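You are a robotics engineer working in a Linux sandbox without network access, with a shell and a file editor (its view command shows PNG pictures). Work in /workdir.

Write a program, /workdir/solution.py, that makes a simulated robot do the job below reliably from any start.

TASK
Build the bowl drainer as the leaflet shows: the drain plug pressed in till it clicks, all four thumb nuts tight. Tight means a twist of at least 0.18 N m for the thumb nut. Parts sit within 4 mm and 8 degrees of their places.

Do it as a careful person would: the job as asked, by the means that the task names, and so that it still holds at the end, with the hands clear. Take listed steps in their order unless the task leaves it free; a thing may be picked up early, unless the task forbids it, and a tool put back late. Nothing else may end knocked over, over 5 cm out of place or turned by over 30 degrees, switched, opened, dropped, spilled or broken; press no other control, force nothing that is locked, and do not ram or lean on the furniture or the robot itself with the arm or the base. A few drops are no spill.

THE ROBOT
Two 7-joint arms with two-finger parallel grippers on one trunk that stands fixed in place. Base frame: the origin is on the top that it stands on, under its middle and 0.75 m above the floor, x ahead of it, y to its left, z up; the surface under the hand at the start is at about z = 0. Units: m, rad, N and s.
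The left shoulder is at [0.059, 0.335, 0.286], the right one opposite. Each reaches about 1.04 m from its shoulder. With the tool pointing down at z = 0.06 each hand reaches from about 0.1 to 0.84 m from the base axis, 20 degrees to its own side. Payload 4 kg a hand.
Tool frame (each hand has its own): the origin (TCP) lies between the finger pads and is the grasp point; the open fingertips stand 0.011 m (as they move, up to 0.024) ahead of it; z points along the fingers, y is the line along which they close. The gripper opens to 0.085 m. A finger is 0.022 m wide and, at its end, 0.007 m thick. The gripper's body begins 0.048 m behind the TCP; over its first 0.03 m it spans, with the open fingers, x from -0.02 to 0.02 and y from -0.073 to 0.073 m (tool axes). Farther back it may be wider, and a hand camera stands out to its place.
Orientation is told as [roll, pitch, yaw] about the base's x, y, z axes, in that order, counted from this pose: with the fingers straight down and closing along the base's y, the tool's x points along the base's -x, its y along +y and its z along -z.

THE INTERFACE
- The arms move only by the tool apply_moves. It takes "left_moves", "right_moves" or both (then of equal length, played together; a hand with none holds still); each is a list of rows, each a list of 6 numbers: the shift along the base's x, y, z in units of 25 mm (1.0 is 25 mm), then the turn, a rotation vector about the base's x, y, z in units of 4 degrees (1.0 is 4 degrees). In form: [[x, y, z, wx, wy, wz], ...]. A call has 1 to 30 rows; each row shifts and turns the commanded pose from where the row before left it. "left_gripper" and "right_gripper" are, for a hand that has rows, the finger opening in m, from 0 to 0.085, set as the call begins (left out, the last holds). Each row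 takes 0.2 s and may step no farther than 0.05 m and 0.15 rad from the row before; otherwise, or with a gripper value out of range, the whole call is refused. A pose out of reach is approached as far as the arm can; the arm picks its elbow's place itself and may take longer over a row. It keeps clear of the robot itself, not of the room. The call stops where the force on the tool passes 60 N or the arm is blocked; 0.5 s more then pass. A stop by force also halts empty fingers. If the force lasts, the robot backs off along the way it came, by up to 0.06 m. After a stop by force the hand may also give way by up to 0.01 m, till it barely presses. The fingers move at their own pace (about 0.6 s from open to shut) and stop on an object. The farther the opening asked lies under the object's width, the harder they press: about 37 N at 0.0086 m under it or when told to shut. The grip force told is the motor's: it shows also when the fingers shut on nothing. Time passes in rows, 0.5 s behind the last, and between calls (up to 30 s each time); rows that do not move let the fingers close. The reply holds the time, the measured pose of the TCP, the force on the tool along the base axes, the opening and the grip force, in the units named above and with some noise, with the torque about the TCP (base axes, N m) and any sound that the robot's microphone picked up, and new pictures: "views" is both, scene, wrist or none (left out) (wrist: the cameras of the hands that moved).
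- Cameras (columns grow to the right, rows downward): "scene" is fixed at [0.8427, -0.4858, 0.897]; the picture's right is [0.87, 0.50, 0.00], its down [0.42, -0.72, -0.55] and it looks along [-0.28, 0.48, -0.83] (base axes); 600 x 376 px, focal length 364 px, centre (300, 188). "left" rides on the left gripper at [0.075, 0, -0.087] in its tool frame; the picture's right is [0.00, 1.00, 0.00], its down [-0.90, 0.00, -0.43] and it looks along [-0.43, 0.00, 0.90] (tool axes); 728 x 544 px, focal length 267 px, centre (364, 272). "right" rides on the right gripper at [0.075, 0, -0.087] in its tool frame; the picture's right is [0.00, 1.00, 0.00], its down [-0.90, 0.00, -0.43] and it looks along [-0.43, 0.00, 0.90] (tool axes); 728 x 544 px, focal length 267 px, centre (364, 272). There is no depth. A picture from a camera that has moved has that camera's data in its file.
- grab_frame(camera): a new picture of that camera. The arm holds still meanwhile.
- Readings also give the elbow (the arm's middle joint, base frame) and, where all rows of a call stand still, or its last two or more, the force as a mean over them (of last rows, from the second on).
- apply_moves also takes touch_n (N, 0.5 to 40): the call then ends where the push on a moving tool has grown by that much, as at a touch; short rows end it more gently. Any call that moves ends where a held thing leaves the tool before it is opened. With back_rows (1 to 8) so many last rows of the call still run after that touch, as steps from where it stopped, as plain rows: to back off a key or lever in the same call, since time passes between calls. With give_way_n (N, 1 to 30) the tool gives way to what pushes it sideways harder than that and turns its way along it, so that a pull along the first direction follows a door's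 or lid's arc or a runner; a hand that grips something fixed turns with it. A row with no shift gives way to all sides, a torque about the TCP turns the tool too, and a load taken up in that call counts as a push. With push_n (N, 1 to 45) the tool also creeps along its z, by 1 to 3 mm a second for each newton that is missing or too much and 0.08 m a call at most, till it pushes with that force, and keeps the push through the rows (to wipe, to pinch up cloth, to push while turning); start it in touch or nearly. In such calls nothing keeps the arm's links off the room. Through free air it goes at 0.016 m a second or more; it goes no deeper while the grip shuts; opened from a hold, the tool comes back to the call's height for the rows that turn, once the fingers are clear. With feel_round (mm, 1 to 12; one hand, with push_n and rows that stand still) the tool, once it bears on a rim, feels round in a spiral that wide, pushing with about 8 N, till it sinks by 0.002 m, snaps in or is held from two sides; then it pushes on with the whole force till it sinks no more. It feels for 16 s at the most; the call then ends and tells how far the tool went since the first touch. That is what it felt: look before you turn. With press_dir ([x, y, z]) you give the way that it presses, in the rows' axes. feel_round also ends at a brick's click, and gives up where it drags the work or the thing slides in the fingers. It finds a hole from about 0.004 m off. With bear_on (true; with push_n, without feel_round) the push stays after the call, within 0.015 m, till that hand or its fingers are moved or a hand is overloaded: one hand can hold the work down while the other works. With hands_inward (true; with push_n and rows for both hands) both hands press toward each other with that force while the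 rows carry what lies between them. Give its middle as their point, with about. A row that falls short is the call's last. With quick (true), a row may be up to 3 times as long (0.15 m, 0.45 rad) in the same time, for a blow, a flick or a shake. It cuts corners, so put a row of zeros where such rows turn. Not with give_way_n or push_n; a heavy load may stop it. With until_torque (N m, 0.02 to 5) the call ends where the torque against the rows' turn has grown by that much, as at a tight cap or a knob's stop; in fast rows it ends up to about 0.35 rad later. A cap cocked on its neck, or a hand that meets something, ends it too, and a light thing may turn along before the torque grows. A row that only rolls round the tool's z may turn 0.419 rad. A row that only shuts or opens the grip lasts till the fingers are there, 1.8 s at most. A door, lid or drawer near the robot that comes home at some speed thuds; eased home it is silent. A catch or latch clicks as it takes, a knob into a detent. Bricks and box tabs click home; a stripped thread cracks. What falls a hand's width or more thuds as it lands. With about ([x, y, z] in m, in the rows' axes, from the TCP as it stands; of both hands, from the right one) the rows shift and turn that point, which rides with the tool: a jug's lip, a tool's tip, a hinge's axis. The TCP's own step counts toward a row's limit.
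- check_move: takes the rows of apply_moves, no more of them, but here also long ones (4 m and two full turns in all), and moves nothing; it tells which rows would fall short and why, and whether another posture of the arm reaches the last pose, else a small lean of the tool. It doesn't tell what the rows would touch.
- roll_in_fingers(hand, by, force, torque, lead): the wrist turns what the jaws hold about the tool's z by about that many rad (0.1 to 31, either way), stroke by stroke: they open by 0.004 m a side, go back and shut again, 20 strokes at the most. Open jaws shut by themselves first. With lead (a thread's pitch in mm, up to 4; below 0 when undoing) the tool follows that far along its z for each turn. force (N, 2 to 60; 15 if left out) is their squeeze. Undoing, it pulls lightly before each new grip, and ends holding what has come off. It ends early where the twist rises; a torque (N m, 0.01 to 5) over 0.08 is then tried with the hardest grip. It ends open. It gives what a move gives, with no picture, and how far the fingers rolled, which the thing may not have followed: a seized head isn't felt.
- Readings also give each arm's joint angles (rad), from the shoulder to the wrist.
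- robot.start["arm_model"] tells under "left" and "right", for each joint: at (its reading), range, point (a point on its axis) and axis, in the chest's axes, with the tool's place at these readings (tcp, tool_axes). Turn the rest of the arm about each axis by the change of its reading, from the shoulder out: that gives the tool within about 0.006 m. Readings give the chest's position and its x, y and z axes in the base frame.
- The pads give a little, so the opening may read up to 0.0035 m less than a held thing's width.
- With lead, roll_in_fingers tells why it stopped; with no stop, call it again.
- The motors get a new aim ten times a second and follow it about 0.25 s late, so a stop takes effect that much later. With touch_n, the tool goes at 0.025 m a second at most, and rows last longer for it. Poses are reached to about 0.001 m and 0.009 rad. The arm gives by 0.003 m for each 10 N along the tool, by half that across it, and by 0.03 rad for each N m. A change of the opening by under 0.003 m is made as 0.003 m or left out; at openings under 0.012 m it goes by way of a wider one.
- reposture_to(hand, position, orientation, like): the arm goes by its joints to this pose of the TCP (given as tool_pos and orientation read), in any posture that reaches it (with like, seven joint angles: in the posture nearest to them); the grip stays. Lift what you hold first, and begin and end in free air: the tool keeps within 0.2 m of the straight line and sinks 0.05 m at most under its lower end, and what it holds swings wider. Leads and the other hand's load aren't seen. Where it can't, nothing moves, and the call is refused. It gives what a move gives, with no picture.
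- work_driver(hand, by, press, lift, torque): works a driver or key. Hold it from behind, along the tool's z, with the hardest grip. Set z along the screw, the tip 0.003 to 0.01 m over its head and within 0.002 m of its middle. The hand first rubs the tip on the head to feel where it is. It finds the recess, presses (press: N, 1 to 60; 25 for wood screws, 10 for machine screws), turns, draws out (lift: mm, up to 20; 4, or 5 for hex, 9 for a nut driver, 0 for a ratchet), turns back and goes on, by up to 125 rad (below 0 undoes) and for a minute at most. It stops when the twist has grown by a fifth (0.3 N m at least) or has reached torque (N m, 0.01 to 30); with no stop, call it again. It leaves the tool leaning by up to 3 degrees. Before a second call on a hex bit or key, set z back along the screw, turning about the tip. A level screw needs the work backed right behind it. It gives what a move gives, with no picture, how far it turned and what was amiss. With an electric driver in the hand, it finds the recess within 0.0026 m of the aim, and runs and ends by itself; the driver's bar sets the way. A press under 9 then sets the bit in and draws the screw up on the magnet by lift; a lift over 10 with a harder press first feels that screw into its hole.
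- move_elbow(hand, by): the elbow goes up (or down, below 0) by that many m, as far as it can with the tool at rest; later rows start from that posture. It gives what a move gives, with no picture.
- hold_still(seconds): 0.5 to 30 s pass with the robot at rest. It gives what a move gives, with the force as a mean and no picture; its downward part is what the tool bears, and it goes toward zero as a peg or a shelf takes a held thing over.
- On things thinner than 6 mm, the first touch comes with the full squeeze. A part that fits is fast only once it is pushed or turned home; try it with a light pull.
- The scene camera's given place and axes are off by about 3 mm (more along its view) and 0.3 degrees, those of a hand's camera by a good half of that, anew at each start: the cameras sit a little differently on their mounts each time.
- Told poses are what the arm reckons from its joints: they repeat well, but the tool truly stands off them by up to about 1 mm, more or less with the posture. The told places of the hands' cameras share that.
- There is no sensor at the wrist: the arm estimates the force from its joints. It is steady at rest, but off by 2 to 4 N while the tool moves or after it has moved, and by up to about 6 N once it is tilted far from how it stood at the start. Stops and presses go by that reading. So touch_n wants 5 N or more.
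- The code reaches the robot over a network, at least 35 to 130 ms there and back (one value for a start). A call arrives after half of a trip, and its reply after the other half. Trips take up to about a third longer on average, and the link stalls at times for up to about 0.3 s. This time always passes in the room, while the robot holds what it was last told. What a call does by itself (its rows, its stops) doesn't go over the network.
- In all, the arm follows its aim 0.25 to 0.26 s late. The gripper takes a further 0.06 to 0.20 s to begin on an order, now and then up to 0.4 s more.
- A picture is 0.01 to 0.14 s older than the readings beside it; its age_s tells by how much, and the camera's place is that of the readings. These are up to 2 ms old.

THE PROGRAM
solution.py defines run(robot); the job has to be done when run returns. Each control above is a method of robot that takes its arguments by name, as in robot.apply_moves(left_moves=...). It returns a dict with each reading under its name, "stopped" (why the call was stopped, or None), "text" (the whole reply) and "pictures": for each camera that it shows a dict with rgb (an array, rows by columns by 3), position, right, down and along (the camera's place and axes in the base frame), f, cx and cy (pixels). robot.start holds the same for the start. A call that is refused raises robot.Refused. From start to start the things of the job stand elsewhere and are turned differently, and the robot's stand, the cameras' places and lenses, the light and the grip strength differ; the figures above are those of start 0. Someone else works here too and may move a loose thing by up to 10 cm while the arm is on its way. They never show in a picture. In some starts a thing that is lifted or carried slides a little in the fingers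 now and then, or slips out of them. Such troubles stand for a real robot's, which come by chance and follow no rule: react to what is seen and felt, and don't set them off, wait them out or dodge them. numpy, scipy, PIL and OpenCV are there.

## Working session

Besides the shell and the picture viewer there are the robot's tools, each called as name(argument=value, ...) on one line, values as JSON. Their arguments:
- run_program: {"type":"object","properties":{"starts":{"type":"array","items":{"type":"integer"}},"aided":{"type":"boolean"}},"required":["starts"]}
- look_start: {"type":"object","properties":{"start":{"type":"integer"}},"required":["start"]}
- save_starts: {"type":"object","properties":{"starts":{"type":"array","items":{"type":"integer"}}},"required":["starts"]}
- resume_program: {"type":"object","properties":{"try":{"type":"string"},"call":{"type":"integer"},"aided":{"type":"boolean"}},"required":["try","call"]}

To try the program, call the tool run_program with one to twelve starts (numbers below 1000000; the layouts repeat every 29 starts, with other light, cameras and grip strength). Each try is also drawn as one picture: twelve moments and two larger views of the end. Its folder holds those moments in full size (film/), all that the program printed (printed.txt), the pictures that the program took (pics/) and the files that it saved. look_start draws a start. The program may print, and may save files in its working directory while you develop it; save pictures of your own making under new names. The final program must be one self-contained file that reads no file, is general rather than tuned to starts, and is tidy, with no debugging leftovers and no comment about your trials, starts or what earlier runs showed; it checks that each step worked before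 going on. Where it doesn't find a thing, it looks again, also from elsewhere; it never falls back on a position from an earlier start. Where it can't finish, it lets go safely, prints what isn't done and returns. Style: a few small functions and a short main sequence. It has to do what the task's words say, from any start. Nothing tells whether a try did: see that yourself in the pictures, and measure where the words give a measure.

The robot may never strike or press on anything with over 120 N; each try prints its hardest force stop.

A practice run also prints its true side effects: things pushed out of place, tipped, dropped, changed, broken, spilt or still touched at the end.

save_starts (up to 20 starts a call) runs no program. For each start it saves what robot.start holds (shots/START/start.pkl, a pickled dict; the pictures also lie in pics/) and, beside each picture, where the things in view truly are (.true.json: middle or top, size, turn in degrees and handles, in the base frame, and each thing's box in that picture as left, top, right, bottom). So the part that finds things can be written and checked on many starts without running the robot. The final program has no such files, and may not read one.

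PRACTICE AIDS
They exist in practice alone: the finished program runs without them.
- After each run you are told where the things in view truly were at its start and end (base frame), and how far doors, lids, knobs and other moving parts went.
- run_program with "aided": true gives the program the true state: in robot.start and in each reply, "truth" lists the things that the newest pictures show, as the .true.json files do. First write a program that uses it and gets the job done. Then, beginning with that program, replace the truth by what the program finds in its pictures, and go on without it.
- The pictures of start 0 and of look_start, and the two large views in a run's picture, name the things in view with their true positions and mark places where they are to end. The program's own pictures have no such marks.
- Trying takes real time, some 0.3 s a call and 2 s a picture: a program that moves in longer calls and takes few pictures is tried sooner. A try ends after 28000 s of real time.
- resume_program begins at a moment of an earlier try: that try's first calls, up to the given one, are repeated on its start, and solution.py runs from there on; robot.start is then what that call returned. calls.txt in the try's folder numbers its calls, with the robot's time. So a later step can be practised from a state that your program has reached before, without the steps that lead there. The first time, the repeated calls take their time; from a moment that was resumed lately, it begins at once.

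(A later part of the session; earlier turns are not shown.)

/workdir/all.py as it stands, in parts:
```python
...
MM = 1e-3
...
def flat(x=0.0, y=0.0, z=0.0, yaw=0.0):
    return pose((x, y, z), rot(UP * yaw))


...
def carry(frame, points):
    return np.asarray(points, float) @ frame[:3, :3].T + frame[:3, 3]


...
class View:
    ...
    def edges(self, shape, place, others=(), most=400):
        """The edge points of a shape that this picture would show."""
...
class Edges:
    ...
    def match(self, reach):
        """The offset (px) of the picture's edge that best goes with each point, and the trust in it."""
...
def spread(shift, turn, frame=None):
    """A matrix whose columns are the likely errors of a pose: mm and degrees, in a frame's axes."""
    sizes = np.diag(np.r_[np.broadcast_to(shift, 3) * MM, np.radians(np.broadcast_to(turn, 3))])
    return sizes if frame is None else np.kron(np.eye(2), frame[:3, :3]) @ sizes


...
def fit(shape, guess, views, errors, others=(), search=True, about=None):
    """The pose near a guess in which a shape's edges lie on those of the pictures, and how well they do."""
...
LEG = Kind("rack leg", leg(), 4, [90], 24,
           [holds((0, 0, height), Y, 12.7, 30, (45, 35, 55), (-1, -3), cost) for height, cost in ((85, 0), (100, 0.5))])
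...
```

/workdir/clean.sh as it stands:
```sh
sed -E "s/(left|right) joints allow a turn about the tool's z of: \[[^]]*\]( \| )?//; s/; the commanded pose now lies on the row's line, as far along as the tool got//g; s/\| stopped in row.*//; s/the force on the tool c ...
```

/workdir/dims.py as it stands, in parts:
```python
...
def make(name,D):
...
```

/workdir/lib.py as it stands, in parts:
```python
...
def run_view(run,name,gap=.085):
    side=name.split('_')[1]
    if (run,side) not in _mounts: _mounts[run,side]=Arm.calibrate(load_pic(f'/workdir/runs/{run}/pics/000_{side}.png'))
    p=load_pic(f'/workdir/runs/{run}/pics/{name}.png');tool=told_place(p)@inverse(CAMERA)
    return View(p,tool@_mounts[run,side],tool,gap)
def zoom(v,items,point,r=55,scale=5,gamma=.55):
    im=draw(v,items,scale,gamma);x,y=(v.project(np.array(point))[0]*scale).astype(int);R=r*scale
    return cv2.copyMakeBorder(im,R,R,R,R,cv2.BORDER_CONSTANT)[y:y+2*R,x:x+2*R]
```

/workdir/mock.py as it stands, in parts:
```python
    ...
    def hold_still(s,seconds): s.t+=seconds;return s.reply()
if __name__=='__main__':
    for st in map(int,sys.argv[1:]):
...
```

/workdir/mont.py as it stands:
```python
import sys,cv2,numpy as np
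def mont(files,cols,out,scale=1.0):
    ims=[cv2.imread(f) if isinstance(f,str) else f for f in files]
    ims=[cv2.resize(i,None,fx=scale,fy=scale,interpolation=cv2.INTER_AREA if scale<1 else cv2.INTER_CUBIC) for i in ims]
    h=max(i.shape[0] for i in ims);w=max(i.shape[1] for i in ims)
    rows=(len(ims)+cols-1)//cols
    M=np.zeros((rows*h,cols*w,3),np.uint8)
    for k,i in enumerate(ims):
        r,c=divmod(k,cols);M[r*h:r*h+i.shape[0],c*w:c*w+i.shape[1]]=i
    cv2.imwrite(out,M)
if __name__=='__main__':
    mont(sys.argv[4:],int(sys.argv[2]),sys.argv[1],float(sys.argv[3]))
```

View /workdir/runs/006_start0/film.png

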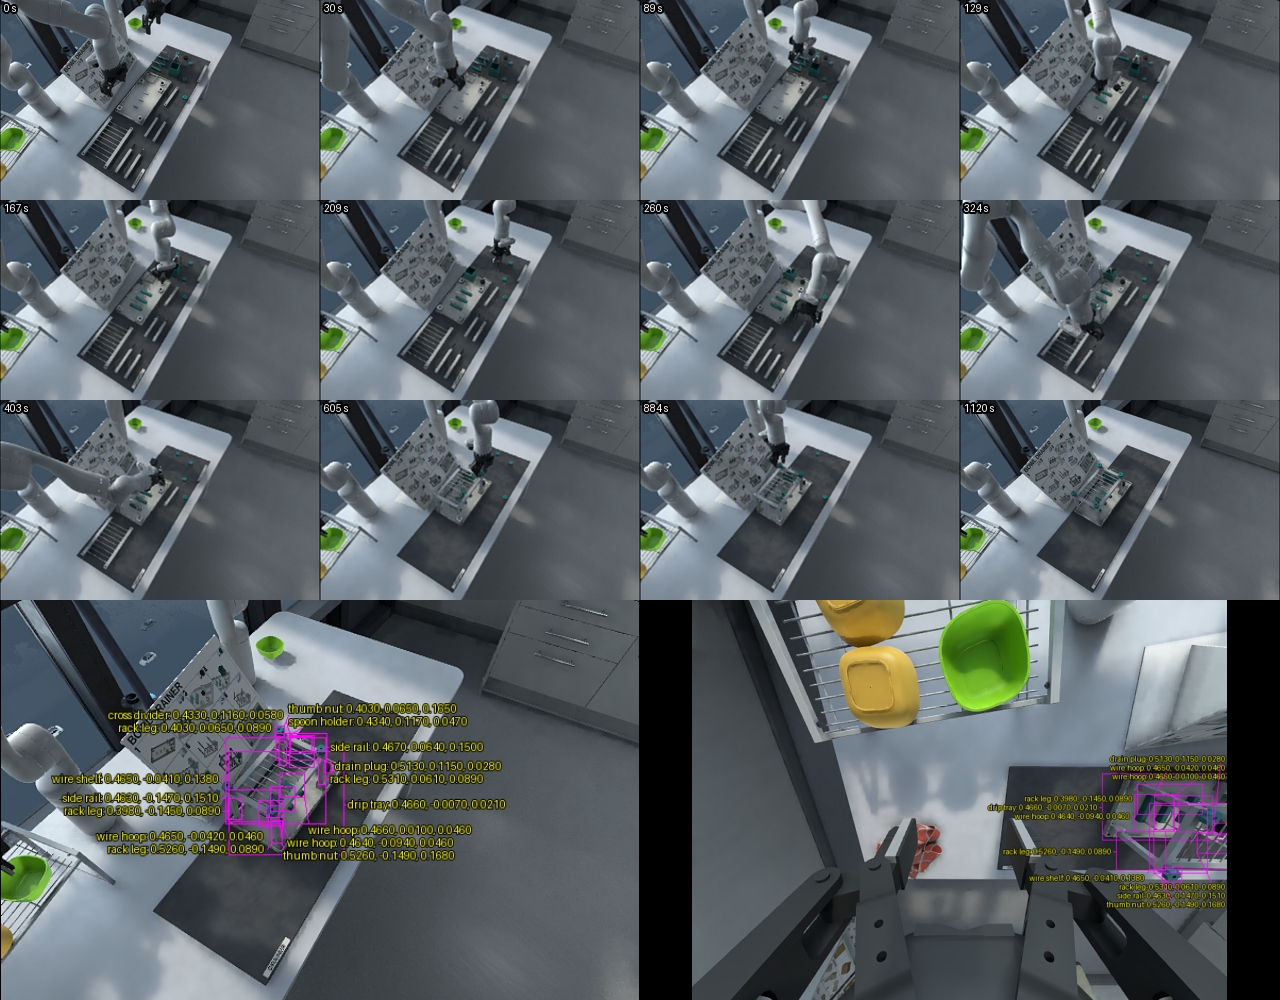

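```bash
cd /workdir; F='s/(left|right) joints allow a turn about the tool.s z of: \[[^]]*\]( \| )?//; s/; the commanded pose now lies on the row.s line, as far along as the tool got//g; s/\| stopped in row.*//; s/hardest press.*//; s/the force on the tool changed by as much as was asked/TOUCH/g'; grep -B3 -A3 "left the tool" runs/006_start0/printed.txt | sed -E "$F" | cut -c1-220; echo; sed -n '/===== thumb nut/,$p' runs/006_start17/printed.txt | sed -E "s/; the commanded pose now lies on the row.s line, as far along as the tool got//g; s/\| stopped in row.*//; s/the force on the tool changed by as much as was asked/TOUCH/g" | grep -v "   find" | cut -c1-300 | head -70
```

```text
#111 t315.4 [0.1+1.9s] apply {'right_moves': 1, 'right_gripper': 0.03}  
#112 t317.1 [0.0+2.6s] apply {'right_moves': 6, 'touch_n': 9}  
#113 t318.3 [0.0+2.3s] apply {'right_moves': 1, 'right_gripper': 0.0037}  
#114 t320.7 [0.1+4.7s] apply {'right_moves': 30} stopped in row 10 (right hand): the held thing left the tool; the commanded pose is now the measured one heard: thud 
Trying again: the rack leg slipped out of the fingers
#115 t323.9 [0.1+10.7s] apply {'right_moves': 10, 'right_gripper': 0.085, 'views': 'wrist'}  
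   find rack leg [(0.84, 0.64, [577, -338, 13], 90), (0.82, 0.52, [576, -368, 13], 90), (0.73, 0.4, [575, -389, 13], 90), (0.66, 0.35, [578, -310, 13], 90)]
--
#180 t490.4 [0.0+13.2s] apply {'left_moves': 30, 'touch_n': 9}  
#181 t491.9 [0.0+3.2s] apply {'left_moves': 4, 'touch_n': 9}  
#182 t492.9 [0.0+3.8s] apply {'left_moves': 1, 'left_gripper': 0.0055}  
#183 t494.4 [0.1+5.9s] apply {'left_moves': 25, 'views': 'wrist'} stopped in row 6 (left hand): the held thing left the tool; the commanded pose is now the measured one 
Trying again: the side rail slipped out of the fingers
#184 t497.3 [0.1+6.7s] apply {'left_moves': 11, 'left_gripper': 0.085, 'views': 'wrist'}  
   find side rail [(0.8, 0.44, [593, 69, 13], 90), (0.78, 0.82, [594, 69, 13], 0), (0.65, 0.18, [592, 21, 13], 90), (0.64, 0.23, [712, 26, 7], 90), (0.62, 0.24, [594, 100, 13], 90), (0.62, 0.04, [643, -37, 13], 90)]
--
#209 t688.5 [0.2+1.9s] apply {'left_moves': 1, 'left_gripper': 0.04}  
#210 t689.6 [0.0+1.8s] apply {'left_moves': 3, 'touch_n': 9}  
#211 t690.8 [0.0+2.2s] apply {'left_moves': 1, 'left_gripper': 0.0156}  
#212 t692.9 [0.1+6.5s] apply {'left_moves': 21, 'views': 'wrist'} stopped in row 8 (left hand): the held thing left the tool; the commanded pose is now the measured one 
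Trying again: the thumb nut slipped out of the fingers
   plan thumb nut 0.03 left 
#213 t696.9 [0.2+14.5s] apply {'left_moves': 13, 'left_gripper': 0.085, 'views': 'wrist'}  

===== thumb nut real 1235 call 159
   plan thumb nut 0.0 right 
#160 t475.1 [0.5+26.4s] apply {'right_moves': 26, 'right_gripper': 0.085, 'views': 'wrist'}  right joints allow a turn about the tool's z of: [3.84, -3.665]
   relocate thumb nut q0.73 d[ 0.   0.4 -0.1] r[ 0.2 -0.2 -0.1] err [ 0.2  0.2 -0.4] tilt 0/0
#161 t476.6 [0.1+2.3s] apply {'right_moves': 1, 'right_gripper': 0.04}  right joints allow a turn about the tool's z of: [3.84, -3.665]
#162 t477.8 [0.0+2.3s] apply {'right_moves': 3, 'touch_n': 9}  right joints allow a turn about the tool's z of: [3.84, -3.84]
#163 t478.8 [0.0+2.7s] apply {'right_moves': 1, 'right_gripper': 0.0156}  right joints allow a turn about the tool's z of: [3.84, -3.84]
#164 t483.9 [0.1+13.7s] apply {'right_moves': 22, 'views': 'wrist'}  right joints allow a turn about the tool's z of: [4.189, -4.189]
   load q0.81 d[0.  0.1 0.7] r[-0.1  2.9 -0.1] err [ 0.4 -0.6 -0.8] tilt 3/1
   load q0.68 d[-1.5  0.1  2.6] r[-0.1  2.3 -0.4] err [-0.9 -1.1 -2.6] tilt 2/1
   tray drip tray q0.77 d[0.4 0.4 0.2] r[ 0.   0.1 -0. ] err [ 1.4 -0.3  0.1] tilt 0/0
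#165 t485.1 [0.2+3.3s] apply {'right_moves': 2}  right joints allow a turn about the tool's z of: [4.189, -4.189]
#166 t487.2 [0.0+8.6s] apply {'right_moves': 7, 'touch_n': 7} stopped in row 7 (right hand): TOUCH right joints allow a turn about the tool's z of: [4.189, -4.189] 
   lowered d[0.5 0.2 5.6] r[ 0.1 -0.2  0.1] F [-0.1 -0.9  0.6] gap 25.5
#167 t552.9 [0.0+279.4s] roll_ {'hand': 'right', 'by': 15.7, 'force': 20, 'torque': 0.27, 'lead': 1.0}  fingers rolled: 15.708 | strokes: 6
   rolled d[1.3 0.1 4.7] r[  -8.6   -2.4 -179.3] F [ 0.1 -0.7  0.7] gap 38.7
#168 t553.9 [0.0+2.5s] apply {'right_moves': 1, 'right_gripper': 0.0427}  right joints allow a turn about the tool's z of: [1.047, -6.283]
#169 t555.1 [0.0+11.5s] apply {'right_moves': 3, 'views': 'wrist'}  right joints allow a turn about the tool's z of: [1.047, -6.283]
   tray drip tray q0.69 d[-1.2 -0.4 -0.2] r[-0.  -0.   0.1] err [ 0.1  0.3 -0.1] tilt 0/0
   inspect thumb nut q0.70 d[ 0.4 -0.2  3.6] r[-1.7  4.5  0.2] err [ 0.3 -0.2 -0.6] tilt 5/0
   plan thumb nut 0.01 right 
#170 t562.2 [0.4+7.9s] apply {'right_moves': 30, 'right_gripper': 0.085}  right joints allow a turn about the tool's z of: [3.665, -3.491]
#171 t564.6 [0.0+3.7s] apply {'right_moves': 9, 'right_gripper': 0.085, 'views': 'wrist'}  right joints allow a turn about the tool's z of: [3.84, -3.665]
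   relocate thumb nut q0.01 d[-1.9 -1.1  0.3] r[ 1.1 -1.1 -1.8] err [-207.1   -2.5    2.9] tilt 0/34
Trying again: the thumb nut is not where it was
   plan thumb nut 0.02 right 
#172 t568.4 [1.3+7.0s] apply {'right_moves': 9, 'right_gripper': 0.085, 'views': 'wrist'}  right joints allow a turn about the tool's z of: [4.014, -3.316]
   relocate thumb nut q0.73 d[-0.1  0.7 -0.2] r[ 0.2 -0.2  0.9] err [-81.8 -31.9   2.7] tilt 0/34
#173 t569.8 [0.1+2.3s] apply {'right_moves': 1, 'right_gripper': 0.04}  right joints allow a turn about the tool's z of: [4.014, -3.316]
#174 t571.0 [0.0+1.4s] apply {'right_moves': 3, 'touch_n': 9}  right joints allow a turn about the tool's z of: [4.014, -3.316]
#175 t572.3 [0.0+2.0s] apply {'right_moves': 1, 'right_gripper': 0.0156}  right joints allow a turn about the tool's z of: [4.014, -3.316]
#176 t576.7 [0.0+10.2s] apply {'right_moves': 19, 'views': 'wrist'}  right joints allow a turn about the tool's z of: [3.665, -3.84]
   load q0.79 d[ 0.5 -0.3  0.5] r[ 0.4  2.  -0.1] err [88.5 91.9 20. ] tilt 2/1
   load q0.68 d[-0.1 -0.4  1.3] r[ 1.   2.1 -0. ] err [88.  91.7 19.2] tilt 2/1
   tray drip tray q0.71 d[1.4 0.4 0. ] r[ 0.  0. -0.] err [ 1.5  0.7 -0.1] tilt 0/0
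#177 t578.0 [0.2+2.1s] apply {'right_moves': 2}  right joints allow a turn about the tool's z of: [3.665, -3.84]
#178 t580.1 [0.0+5.2s] apply {'right_moves': 7, 'touch_n': 7} stopped in row 7 (right hand): TOUCH right joints allow a turn about the tool's z of: [3.665, -3.84] 
   lowered d[-0.   0.   6.1] r[-0.2 -0.1  0.3] F [-0.2  0.   0.4] gap 25.5
#179 t643.4 [0.0+151.8s] roll_ {'hand': 'right', 'by': 15.7, 'force': 20, 'torque': 0.27, 'lead': 1.0}  fingers rolled: 15.708 | strokes: 6
   rolled d[-0.   1.1  5.3] r[  -5.7   -2.6 -179.2] F [ 0.7 -0.9 -0.6] gap 38.7
#180 t644.4 [0.0+1.9s] apply {'right_moves': 1, 'right_gripper': 0.0427}  right joints allow a turn about the tool's z of: [0.524, -6.283]
#181 t645.6 [0.0+3.7s] apply {'right_moves': 3, 'views': 'wrist'}  right joints allow a turn about the tool's z of: [0.524, -6.283]
   tray drip tray q0.65 d[-1.2 -0.5  0.4] r[-0. -0. -0.] err [0.3 0.1 0.3] tilt 0/0
   inspect thumb nut q0.68 d[-1.2  0.6  4.1] r[-1.3  3.8  1.6] err [88.8 91.4  0.7] tilt 4/0
   plan thumb nut 0.83 right 
#182 t652.7 [0.4+8.3s] apply {'right_moves': 30, 'right_gripper': 0.085}  right joints allow a turn about the tool's z of: [2.793, -3.665]
#183 t654.5 [0.0+3.8s] apply {'right_moves': 6, 'right_gripper': 0.085, 'views': 'wrist'}  right joints allow a turn about the tool's z of: [2.967, -3.84]
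   relocate thumb nut q0.75 d[ 0.3  0.3 -0.5] r[ 0.3 -0.2 -0.3] err [-159.3  108.1    2.9] tilt 0/34
#184 t656.1 [0.2+2.2s] apply {'right_moves': 1, 'right_gripper': 0.04}  right joints allow a turn about the tool's z of: [2.967, -3.84]
#185 t657.7 [0.0+2.2s] apply {'right_moves': 3, 'touch_n': 9}  right joints allow a turn about the tool's z of: [2.967, -3.84]
#186 t658.7 [0.0+1.8s] apply {'right_moves': 1, 'right_gripper': 0.0156}  right joints allow a turn about the tool's z of: [2.967, -3.84]
#187 t665.5 [0.1+14.1s] apply {'right_moves': 30, 'views': 'wrist'}  right joints allow a turn about the tool's z of: [4.189, -3.316]
   load q0.82 d[-0.1  0.1  0.4] r[-0.1  3.3  0.1] err [ 148.6 -147.9   20.8] tilt 3/0
   load q0.71 d[-0.3  0.1  0.9] r[-0.   3.9  0.2] err [ 148.3 -148.    20.3] tilt 4/0
   tray drip tray q0.70 d[ 1.1 -0.  -0.2] r[-0.  -0.   0.1] err [1.4 0.1 0.1] tilt 0/0
#188 t667.1 [0.2+13.3s] apply {'right_moves': 4, 'touch_n': 9, 'views': 'wrist'}  right joints allow a turn about the tool's z of: [4.014, -3.316]
   load q0.78 d[-0.2 -0.2  0.4] r[0.2 0.7 0. ] err [ 149.3 -147.9   12.3] tilt 1/0
   load q0.67 d[-0.8 -0.2  1.2] r[0.6 0.4 0. ] err [ 148.7 -148.1   11.5] tilt 1/0
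   tray drip tray q0.66 d[ 0.   0.3 -0.1] r[-0.   0.  -0.1] err [ 1.4  0.4 -0. ] tilt 0/0
#189 t668.2 [0.3+2.3s] apply {'right_moves': 1}  right joints allow a turn about the tool's z of: [4.014, -3.316]
#190 t670.3 [0.0+6.1s] apply {'right_moves': 7, 'touch_n': 7} stopped in row 7 (right hand): TOUCH right joints allow a turn about the tool's z of: [4.014, -3.316] 
   lowered d[0.5 0.3 6.2] r[-0.  -0.  -0.1] F [-0.4 -1.7  0. ] gap 25.5
#191 t733.6 [0.0+172.7s] roll_ {'hand': 'right', 'by': 15.7, 'force': 20, 'torque': 0.27, 'lead': 1.0}  fingers rolled: 15.708 | strokes: 6
   rolled d[0.7 0.6 6.3] r[ -11.8   -4.2 -179.1] F [-0.2 -0.9  0. ] gap 38.7
#192 t734.7 [0.0+2.2s] apply {'right_moves': 1, 'right_gripper': 0.0427}  right joints allow a turn about the tool's z of: [0.873, -6.283]
#193 t735.9 [0.0+11.2s] apply {'right_moves': 3, 'views': 'wrist'}  right joints allow a turn about the tool's z of: [0.873, -6.283]
   tray drip tray q0.70 d[-1.2 -0.8 -0.3] r[-0.   0.1 -0. ] err [ 0.2 -0.4 -0.3] tilt 0/0
   inspect thumb nut q0.73 d[-0.9  0.7  4.4] r[-2.7  3.3 -3.1] err [ 148.  -147.5    0.1] tilt 4/0
   plan thumb nut 4.62 left relay
#194 t741.5 [1.0+6.5s] apply {'right_moves': 20}  right joints allow a turn about the tool's z of: [0.698, -5.411]
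```

```bash
cd /workdir; grep -E -A1 "roll_" runs/006_start0/printed.txt | sed -E "s/hardest press.*//" | cut -c1-420
```

```text
#203 t604.6 [0.0+202.8s] roll_ {'hand': 'left', 'by': 15.7, 'force': 20, 'torque': 0.27, 'lead': 1.0}  
   rolled d[3.2 0.2 4.5] r[  -5.8    1.4 -179.1] F [ 1.  -1.7 -0.8] gap 38.0
#204 t676.4 [0.0+191.4s] roll_ {'hand': 'left', 'by': 15.7, 'force': 20, 'torque': 0.27, 'lead': 1.0}  
   rolled d[3.1 1.3 3.6] r[  -4.2    1.6 -178.8] F [ 1.7 -1.3  0.2] gap 38.0
--
#220 t771.3 [0.0+185.7s] roll_ {'hand': 'left', 'by': 15.7, 'force': 20, 'torque': 0.27, 'lead': 1.0}  
   rolled d[ 2.5 -0.6  4.7] r[  -3.6    2.6 -178.9] F [-0.2 -1.8  0.2] gap 38.3
#221 t830.6 [0.0+145.0s] roll_ {'hand': 'left', 'by': 15.7, 'force': 20, 'torque': 0.27, 'lead': 1.0}  
   rolled d[ 1.7 -0.4  2.5] r[  2.7  -1.4 130.7] F [ 0.8 -2.   0.9] gap 38.3
#222 t884.0 [0.0+149.6s] roll_ {'hand': 'left', 'by': 15.7, 'force': 20, 'torque': 0.27, 'lead': 1.0} the twist at the wrist rose to the torque asked for 
   rolled d[ 1.1 -0.1  1.4] r[  -2.9    1.5 -170.7] F [ 2.3  0.1 -0.7] gap 38.9
--
#235 t975.9 [0.0+171.3s] roll_ {'hand': 'left', 'by': 15.7, 'force': 20, 'torque': 0.27, 'lead': 1.0}  
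   rolled d[0.3 0.7 4.2] r[  -3.1    9.3 -169.7] F [ 2.  -0.1  0.2] gap 38.0
--
#257 t1104.6 [0.0+192.7s] roll_ {'hand': 'left', 'by': 15.7, 'force': 20, 'torque': 0.27, 'lead': 1.0}  
   rolled d[ 2.  -2.9  5.1] r[ -11.3    5.7 -179. ] F [ 2.1  0.6 -1.8] gap 38.0
```

```bash
cd /workdir; cat > t4.py <<'E'
from lib import *
R='006_start0'
V=[run_view(R,'146_right'),run_view(R,'172_right'),run_view(R,'139_right')]
G=[(577,-338),(577,-338),(572,-333)]
ims=[]
for v,(x,y) in zip(V,G):
    best=max((fit(LEG.shape,flat(x*MM,y*MM,0,a)@LEG.rests[0],[v],spread((5,5,.3),(.2,.2,3))) for a in(np.pi/2,-np.pi/2)),key=lambda f:f[1]);P=best[0];print(best[1])
    ims+=[zoom(v,[(LEG.shape,P)],carry(P,(0,0,z)),36,7,.7) for z in(.005,.135)]
mont(ims,3,'v/a.png')
E
python3 t4.py; grep -h "load q" runs/006_start*/printed.txt | awk 'NR%2==1' | cut -c1-100 | head -70
```

```text
0.601695110025541
0.571850982828558
0.6201491563226588
   load q0.77 d[1.8 0.1 0.4] r[ 0.1  0.5 -0.2] err [-1.2 -1.  -1.1] tilt 1/1
   load q0.81 d[-0.1  0.2  0.6] r[-0.2  1.2  0.1] err [-1.7 -0.3 -0.8] tilt 1/0
   load q0.78 d[-0.5  0.1  0.8] r[-0.3  1.3 -0. ] err [-0.8 -0.5 -0.4] tilt 1/0
   load q0.60 d[-1.2  0.1 -0.1] r[ 0.  -1.8 -0. ] err [-1.   0.5 -2.2] tilt 2/0
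   load q0.77 d[-0.9 -0.3 -0.5] r[ 0.3  0.  -0.1] err [-1.2 -0.6 -0.4] tilt 0/0
   load q0.77 d[ 0.4  0.  -0.1] r[0.  0.2 0.1] err [-0.2 -0.1  0.3] tilt 0/0
   load q0.76 d[-0.6 -0.4  0.2] r[0.4 0.4 0.5] err [-1.4  0.7 -1.7] tilt 0/1
   load q0.75 d[ 0.7 -0.7  0.7] r[ 0.2 -0.3 -0.3] err [-1.  -0.8 -2.5] tilt 1/0
   load q0.68 d[0.1 0.3 0.6] r[-0.  -0.1  0.1] err [-0.1 -0.9 -2.2] tilt 1/1
   load q0.60 d[1.2 0.2 0.1] r[0.  0.2 0. ] err [ 0.3 -0.6 -2. ] tilt 1/0
   load q0.54 d[ 5.   0.8 -6.8] r[-0.3  5.1  0.4] err [ 0.2 -2.1 -2.8] tilt 5/0
   load q0.58 d[ 0.8  0.1 -2.4] r[-0.1  1.7  0.1] err [-0.  -2.5 -2.1] tilt 1/6
   load q0.46 d[ 1.4  0.1 -2.4] r[0.  1.7 0.2] err [-0.1 -2.8 -2.7] tilt 1/8
   load q0.43 d[-2.3  0.   3.1] r[ 0.1 -2.   0.2] err [-0.2 -2.2 -1.8] tilt 3/10
   load q0.53 d[ 0.4 -0.3  0. ] r[ 0.1  0.1 -0.6] err [-0.5 -1.6 -2.7] tilt 1/8
   load q0.72 d[-0.9  0.9  0.2] r[-0.1 -0.4  0.8] err [ 0.7 -1.2  2.8] tilt 89/82
   load q0.76 d[-0.7  0.8 -0.4] r[-0.2 -0.2 -0.6] err [-0.4  0.2 -0.5] tilt 1/0
   load q0.59 d[-0.8 -0.1  0.2] r[ 0.3 -0.1  0.1] err [0.6 0.  1.6] tilt 1/1
   load q0.76 d[ 0.9 -0.1 -0.2] r[0.  0.9 0. ] err [-0.8 -0.8  1.5] tilt 1/0
   load q0.77 d[-0.4  0.1  0.1] r[ 0.   0.8 -0.1] err [-0.9 -0.8  0.5] tilt 1/0
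   load q0.71 d[ 0.1 -0.3  0.1] r[0.5 1.7 0.2] err [-135.6  -31.9  174.4] tilt 2/0
   load q0.78 d[-0.4  0.1  0.3] r[0.2 1.2 0.1] err [-0.9 -0.7 -1. ] tilt 1/1
   load q0.73 d[0.4 0.  0.6] r[0.  3.  0.1] err [  -6.1 -209.4   23.2] tilt 3/0
   load q0.74 d[-0.2 -0.1  0.4] r[0.  0.5 0.1] err [  -6.4 -209.7   15.7] tilt 0/0
   load q0.73 d[-0.3 -0.2  0.4] r[ 0.2  2.9 -0. ] err [-1.  -0.6 -0.5] tilt 3/1
   load q0.74 d[-0.  -0.   0.4] r[0.  0.9 0.1] err [-0.7 -0.2 -1.6] tilt 1/4
   load q0.79 d[-1.6 -0.   0.3] r[-0.2 -0.5  0.2] err [-0.2 -0.1 -1.4] tilt 1/0
   load q0.80 d[-0.7 -0.1  0.3] r[ 0.1 -0.1  0. ] err [-0.1 -0.4 -1.5] tilt 0/1
   load q0.78 d[-1.   0.   0.8] r[-0.1 -0.   0. ] err [ 0.3 -0.6 -1.1] tilt 0/0
   load q0.45 d[ 0.4 -0.8 -0.2] r[ 0.1 -1.3 -0.1] err [-2.1  0.8 -5.7] tilt 1/79
   load q0.65 d[-0.2  0.1  1.1] r[-0.2 -0.1  0.4] err [-0.1 -0.3 -0.5] tilt 0/1
   load q0.65 d[ 0.1 -0.2  0.6] r[ 0.2  0.4 -0.3] err [-0.2 -0.4 -1.3] tilt 1/0
   load q0.87 d[-0.4  0.1 -0.1] r[ 0.1  0.3 -0.1] err [-0.   0.9 -1.2] tilt 0/0
   load q0.50 d[ 0.4 -0.1  0. ] r[-0.   0.3 -0.1] err [ 0.3 -0.4 -1.7] tilt 0/1
   load q0.61 d[-0.6  0.7  1.3] r[-0.2 -0.5  0.3] err [-0.1 -0.2 -2.7] tilt 1/1
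   load q0.76 d[-0.1  0.4 -0.3] r[0.1 0.5 0.2] err [ 0.5 -0.5 -1.6] tilt 0/1
   load q0.59 d[ 2.4 -0.1 -2.1] r[ 0.1  2.1 -0. ] err [-0.1  1.2 -2.2] tilt 2/1
   load q0.68 d[ 0.2 -0.  -0.6] r[-0.  -1.  -0.1] err [-0.1 -0.5  1.2] tilt 1/0
   load q0.74 d[-0.4 -0.1  0.2] r[ 0.  -0.   0.1] err [-0.1  0.3  0.2] tilt 0/0
   load q0.74 d[-0.5 -0.1 -0.5] r[ 0.  -0.5 -0.1] err [ 0.9 -0.4 -0.7] tilt 1/0
   load q0.81 d[0.  0.1 0.7] r[-0.1  2.9 -0.1] err [ 0.4 -0.6 -0.8] tilt 3/1
   load q0.79 d[ 0.5 -0.3  0.5] r[ 0.4  2.  -0.1] err [88.5 91.9 20. ] tilt 2/1
   load q0.82 d[-0.1  0.1  0.4] r[-0.1  3.3  0.1] err [ 148.6 -147.9   20.8] tilt 3/0
   load q0.78 d[-0.2 -0.2  0.4] r[0.2 0.7 0. ] err [ 149.3 -147.9   12.3] tilt 1/0
   load q0.67 d[-1.  -0.  -0.1] r[-0.1 -1.2 -0. ] err [-1.   2.5  1.3] tilt 1/4
   load q0.70 d[ 0.6 -0.2  0.7] r[0.2 3.4 0.2] err [ 0.4  0.4 -0.9] tilt 4/0
   load q0.74 d[-0.2  0.   0.3] r[ 0.2  0.3 -0.1] err [ 0.2  0.1 -0.9] tilt 0/4
```

View /workdir/v/a.png

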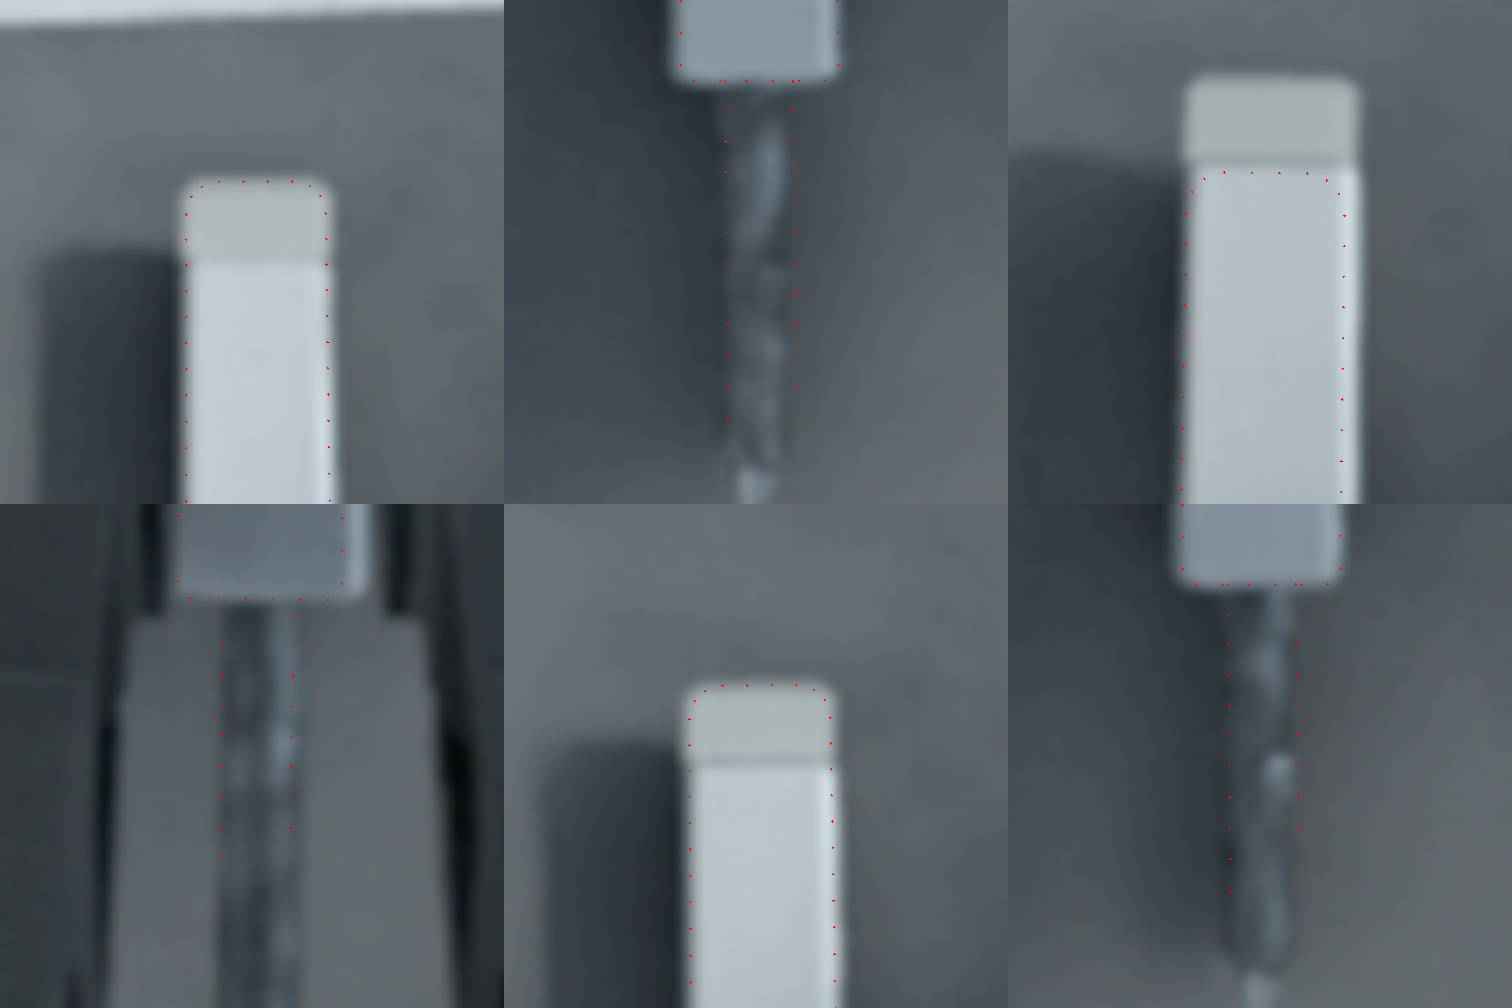

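```bash
cd /workdir; cat > t5.py <<'E'
from lib import *
import re
def calls(R):
    """picture name -> (call number, following log lines)"""
    L=open(f'runs/{R}/printed.txt').read().split('\n');pics=sorted(f[:-4] for f in os.listdir(f'runs/{R}/pics') if f.endswith('.png') and not f.startswith('000'))
    out=[];k=0
    for i,l in enumerate(L):
        if l.startswith('#') and "'views'" in l:
            rest=[]
            for m in L[i+1:]:
                if m.startswith('#'): break
                rest.append(m.strip())
            out.append((pics[k],int(l.split()[0][1:]),rest));k+=1
    assert k==len(pics),(k,len(pics))
    return out
def tune(make,D,V,steps,errs,rounds=2):
    def score(sh):
        s=0
        for it in V:
            P,q=fit(sh,it[1],[it[0]],errs(it),search=False);e=it[0].edges(sh,P,(),5000);o,t=e.match(.8);s+=(t*e.weight).sum()/e.weight.sum()
        return s/len(V)
    for r in range(rounds):
        for k,st in steps.items():
            c=[(score(make(dict(D,**{k:D[k]+d*st/(1+r)}))),d*st/(1+r)) for d in(-2,-1,0,1,2)]
            D[k]=round(D[k]+max(c)[1],2);print(k,D[k],[round(a*1000) for a,_ in c])
    return D
if __name__=='__main__':
  for R in('006_start0','006_start17'):
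    for p,n,rest in calls(R): print(R[9:],p,n,' / '.join(re.sub(r' d\[.*','',r)[:32] for r in rest if not r.startswith(('tray','plan','found')))[:110])
E
python3 t5.py | grep -E "leg|nut|load" | cut -c1-110 | awk '{printf "%s || ", $0} END {print ""}' | sed 's/relocate/rel/g; s/inspect/ins/g; s/thumb //g; s/rack //g'
```

```text
0 027_left 18 load q0.77 / load q0.66 || 0 040_left 28 load q0.81 / load q0.69 || 0 053_left 38 load q0.78 / load q0.71 || 0 065_left 48 load q0.60 / load q0.49 || 0 077_left 58 load q0.77 / load q0.64 || 0 079_left 59 load q0.77 / load q0.64 || 0 092_left 70 load q0.76 / load q0.66 || 0 098_left 75 ins cross divider q0.90 / ===== leg real 570 call 75 || 0 099_left 76 rel leg q0.72 || 0 105_left 81 load q0.75 / load q0.63 || 0 111_left 86 ins leg q0.73 || 0 113_left 88 rel leg q0.72 || 0 119_left 93 load q0.68 / load q0.64 || 0 125_left 98 ins leg q0.46 || 0 127_right 100 rel leg q0.64 || 0 132_right 104 load q0.60 / load q0.49 || 0 138_right 109 ins leg q0.57 || 0 139_right 110 rel leg q0.64 || 0 144_right 115 find leg [(0.84, 0.64, [577 || 0 146_right 116 rel leg q0.62 || 0 151_right 121 load q0.54 / load q0.44 || 0 152_right 122 load q0.58 / load q0.45 || 0 159_right 128 load q0.46 / load q0.40 || 0 165_right 133 load q0.43 / load q0.33 || 0 166_right 134 load q0.53 / load q0.43 || 0 172_right 140 load q0.72 / load q0.61 || 0 177_right 144 rel leg q0.66 || 0 183_right 149 load q0.76 / load q0.64 || 0 189_right 155 ins leg q0.69 / ===== wire shelf real 1076 call  || 0 195_right 160 load q0.59 / load q0.47 || 0 208_left 172 load q0.76 / load q0.64 || 0 228_left 190 load q0.77 / load q0.65 || 0 233_left 195 ins side rail q0.75 / ===== nut real 1378 call 1 || 0 234_left 196 rel nut q0.74 || 0 239_left 200 load q0.71 / load q0.60 || 0 247_left 206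 ins nut q0.67 || 0 249_left 208 rel nut q0.73 || 0 253_left 212 Trying again: the nut slip || 0 254_left 213 rel nut q0.72 || 0 258_left 217 load q0.78 / load q0.66 || 0 268_left 224 ins nut q0.71 || 0 270_left 226 rel nut q0.00 / find nut [(0.56, 0.84, [47 / Trying again: the nut is n || 0 271_left 227 rel nut q0.70 || 0 275_left 231 load q0.73 / load q0.63 || 0 276_left 232 load q0.74 / load q0.64 || 0 282_left 237 ins nut q0.69 || 0 284_left 239 rel nut q0.00 / find nut [(0.35, -0.04, [5 / Trying again: the nut is n || 0 285_left 240 find nut [(0.41, -0.04, [5 || 0 286_left 241 find nut [(0.3, -0.03, [37 || 0 287_left 242 find nut [(0.32, -0.04, [5 || 0 288_left 243 find nut [(0.33, -0.04, [3 || 0 289_left 244 find nut [(0.42, -0.02, [5 || 0 290_left 245 find nut [(0.35, -0.01, [6 || 0 291_left 246 find nut [(0.42, -0.01, [5 || 0 292_left 247 find nut [(0.41, 0.05, [38 || 0 293_left 248 find nut [(0.65, 0.71, [66 || 0 294_left 249 rel nut q0.75 || 0 299_left 253 load q0.73 / load q0.63 || 0 300_left 254 load q0.74 / load q0.63 || 0 306_left 259 ins nut q0.72 || 17 022_right 15 load q0.79 / load q0.67 || 17 036_right 25 load q0.80 / load q0.67 || 17 050_right 36 load q0.78 / load q0.67 || 17 064_right 47 load q0.45 / load q0.38 || 17 077_right 57 load q0.65 / load q0.53 || 17 078_right 58 load q0.65 / load q0.53 || 17 095_left 72 load q0.87 / load q0.75 || 17 101_left 77 ins cross divider q0.86 / ===== leg real 644 call 77 || 17 106_right 81 rel leg q0.73 || 17 111_right 85 load q0.50 / load q0.47 || 17 118_right 91 ins leg q0.41 || 17 119_right 92 rel leg q0.74 || 17 125_right 97 load q0.61 / load q0.58 || 17 130_right 102 ins leg q0.00 || 17 133_right 104 rel leg q0.71 || 17 138_right 109 load q0.76 / load q0.67 || 17 144_right 114 ins leg q0.66 || 17 146_right 116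 rel leg q0.70 || 17 152_right 121 load q0.59 / load q0.55 || 17 159_right 127 ins leg q0.00 / ===== wire shelf real 1015 call  || 17 164_right 132 load q0.68 / load q0.56 || 17 176_right 142 load q0.74 / load q0.62 || 17 189_right 154 load q0.74 / load q0.63 || 17 194_right 159 ins side rail q0.69 / ===== nut real 1235 call 1 || 17 196_right 160 rel nut q0.73 || 17 200_right 164 load q0.81 / load q0.68 || 17 206_right 169 ins nut q0.70 || 17 208_right 171 rel nut q0.01 / find nut [(0.44, 0.51, [37 / Trying again: the nut is  || 17 209_right 172 rel nut q0.73 || 17 213_right 176 load q0.79 / load q0.68 || 17 219_right 181 ins nut q0.68 || 17 221_right 183 rel nut q0.75 || 17 225_right 187 load q0.82 / load q0.71 || 17 226_right 188 load q0.78 / load q0.67 || 17 232_right 193 ins nut q0.73 || 17 235_left 196 rel nut q0.70 || 17 240_left 201 load q0.67 / load q0.55 || 17 247_right 207 rel nut q0.01 / find nut [(0.34, -0.04, [7 / Trying again: the nut is  || 17 248_right 208 find nut [(0.67, 0.8, [590 || 17 249_right 209 rel nut q0.72 || 17 253_right 213 load q0.70 / load q0.61 || 17 254_right 214 load q0.74 / load q0.63 || 17 264_right 221 ins nut q0.71 || 
```

```bash
cd /workdir; cat > t4.py <<'E'
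from lib import *
A,B='006_start0','006_start17'
L=[(A,'105_left'),(A,'119_left'),(A,'132_right'),(A,'151_right'),(A,'183_right'),(B,'111_right'),(B,'125_right'),(B,'138_right'),(B,'152_right')]
ims=[cv2.resize((255*(cv2.imread(f'runs/{r}/pics/{n}.png')[40:500,304:424]/255)**.75).astype('u1'),None,fx=1.75,fy=1.75,interpolation=cv2.INTER_CUBIC) for r,n in L]
mont(ims,9,'v/a.png')
E
python3 t4.py
```

```text
(no output)
```

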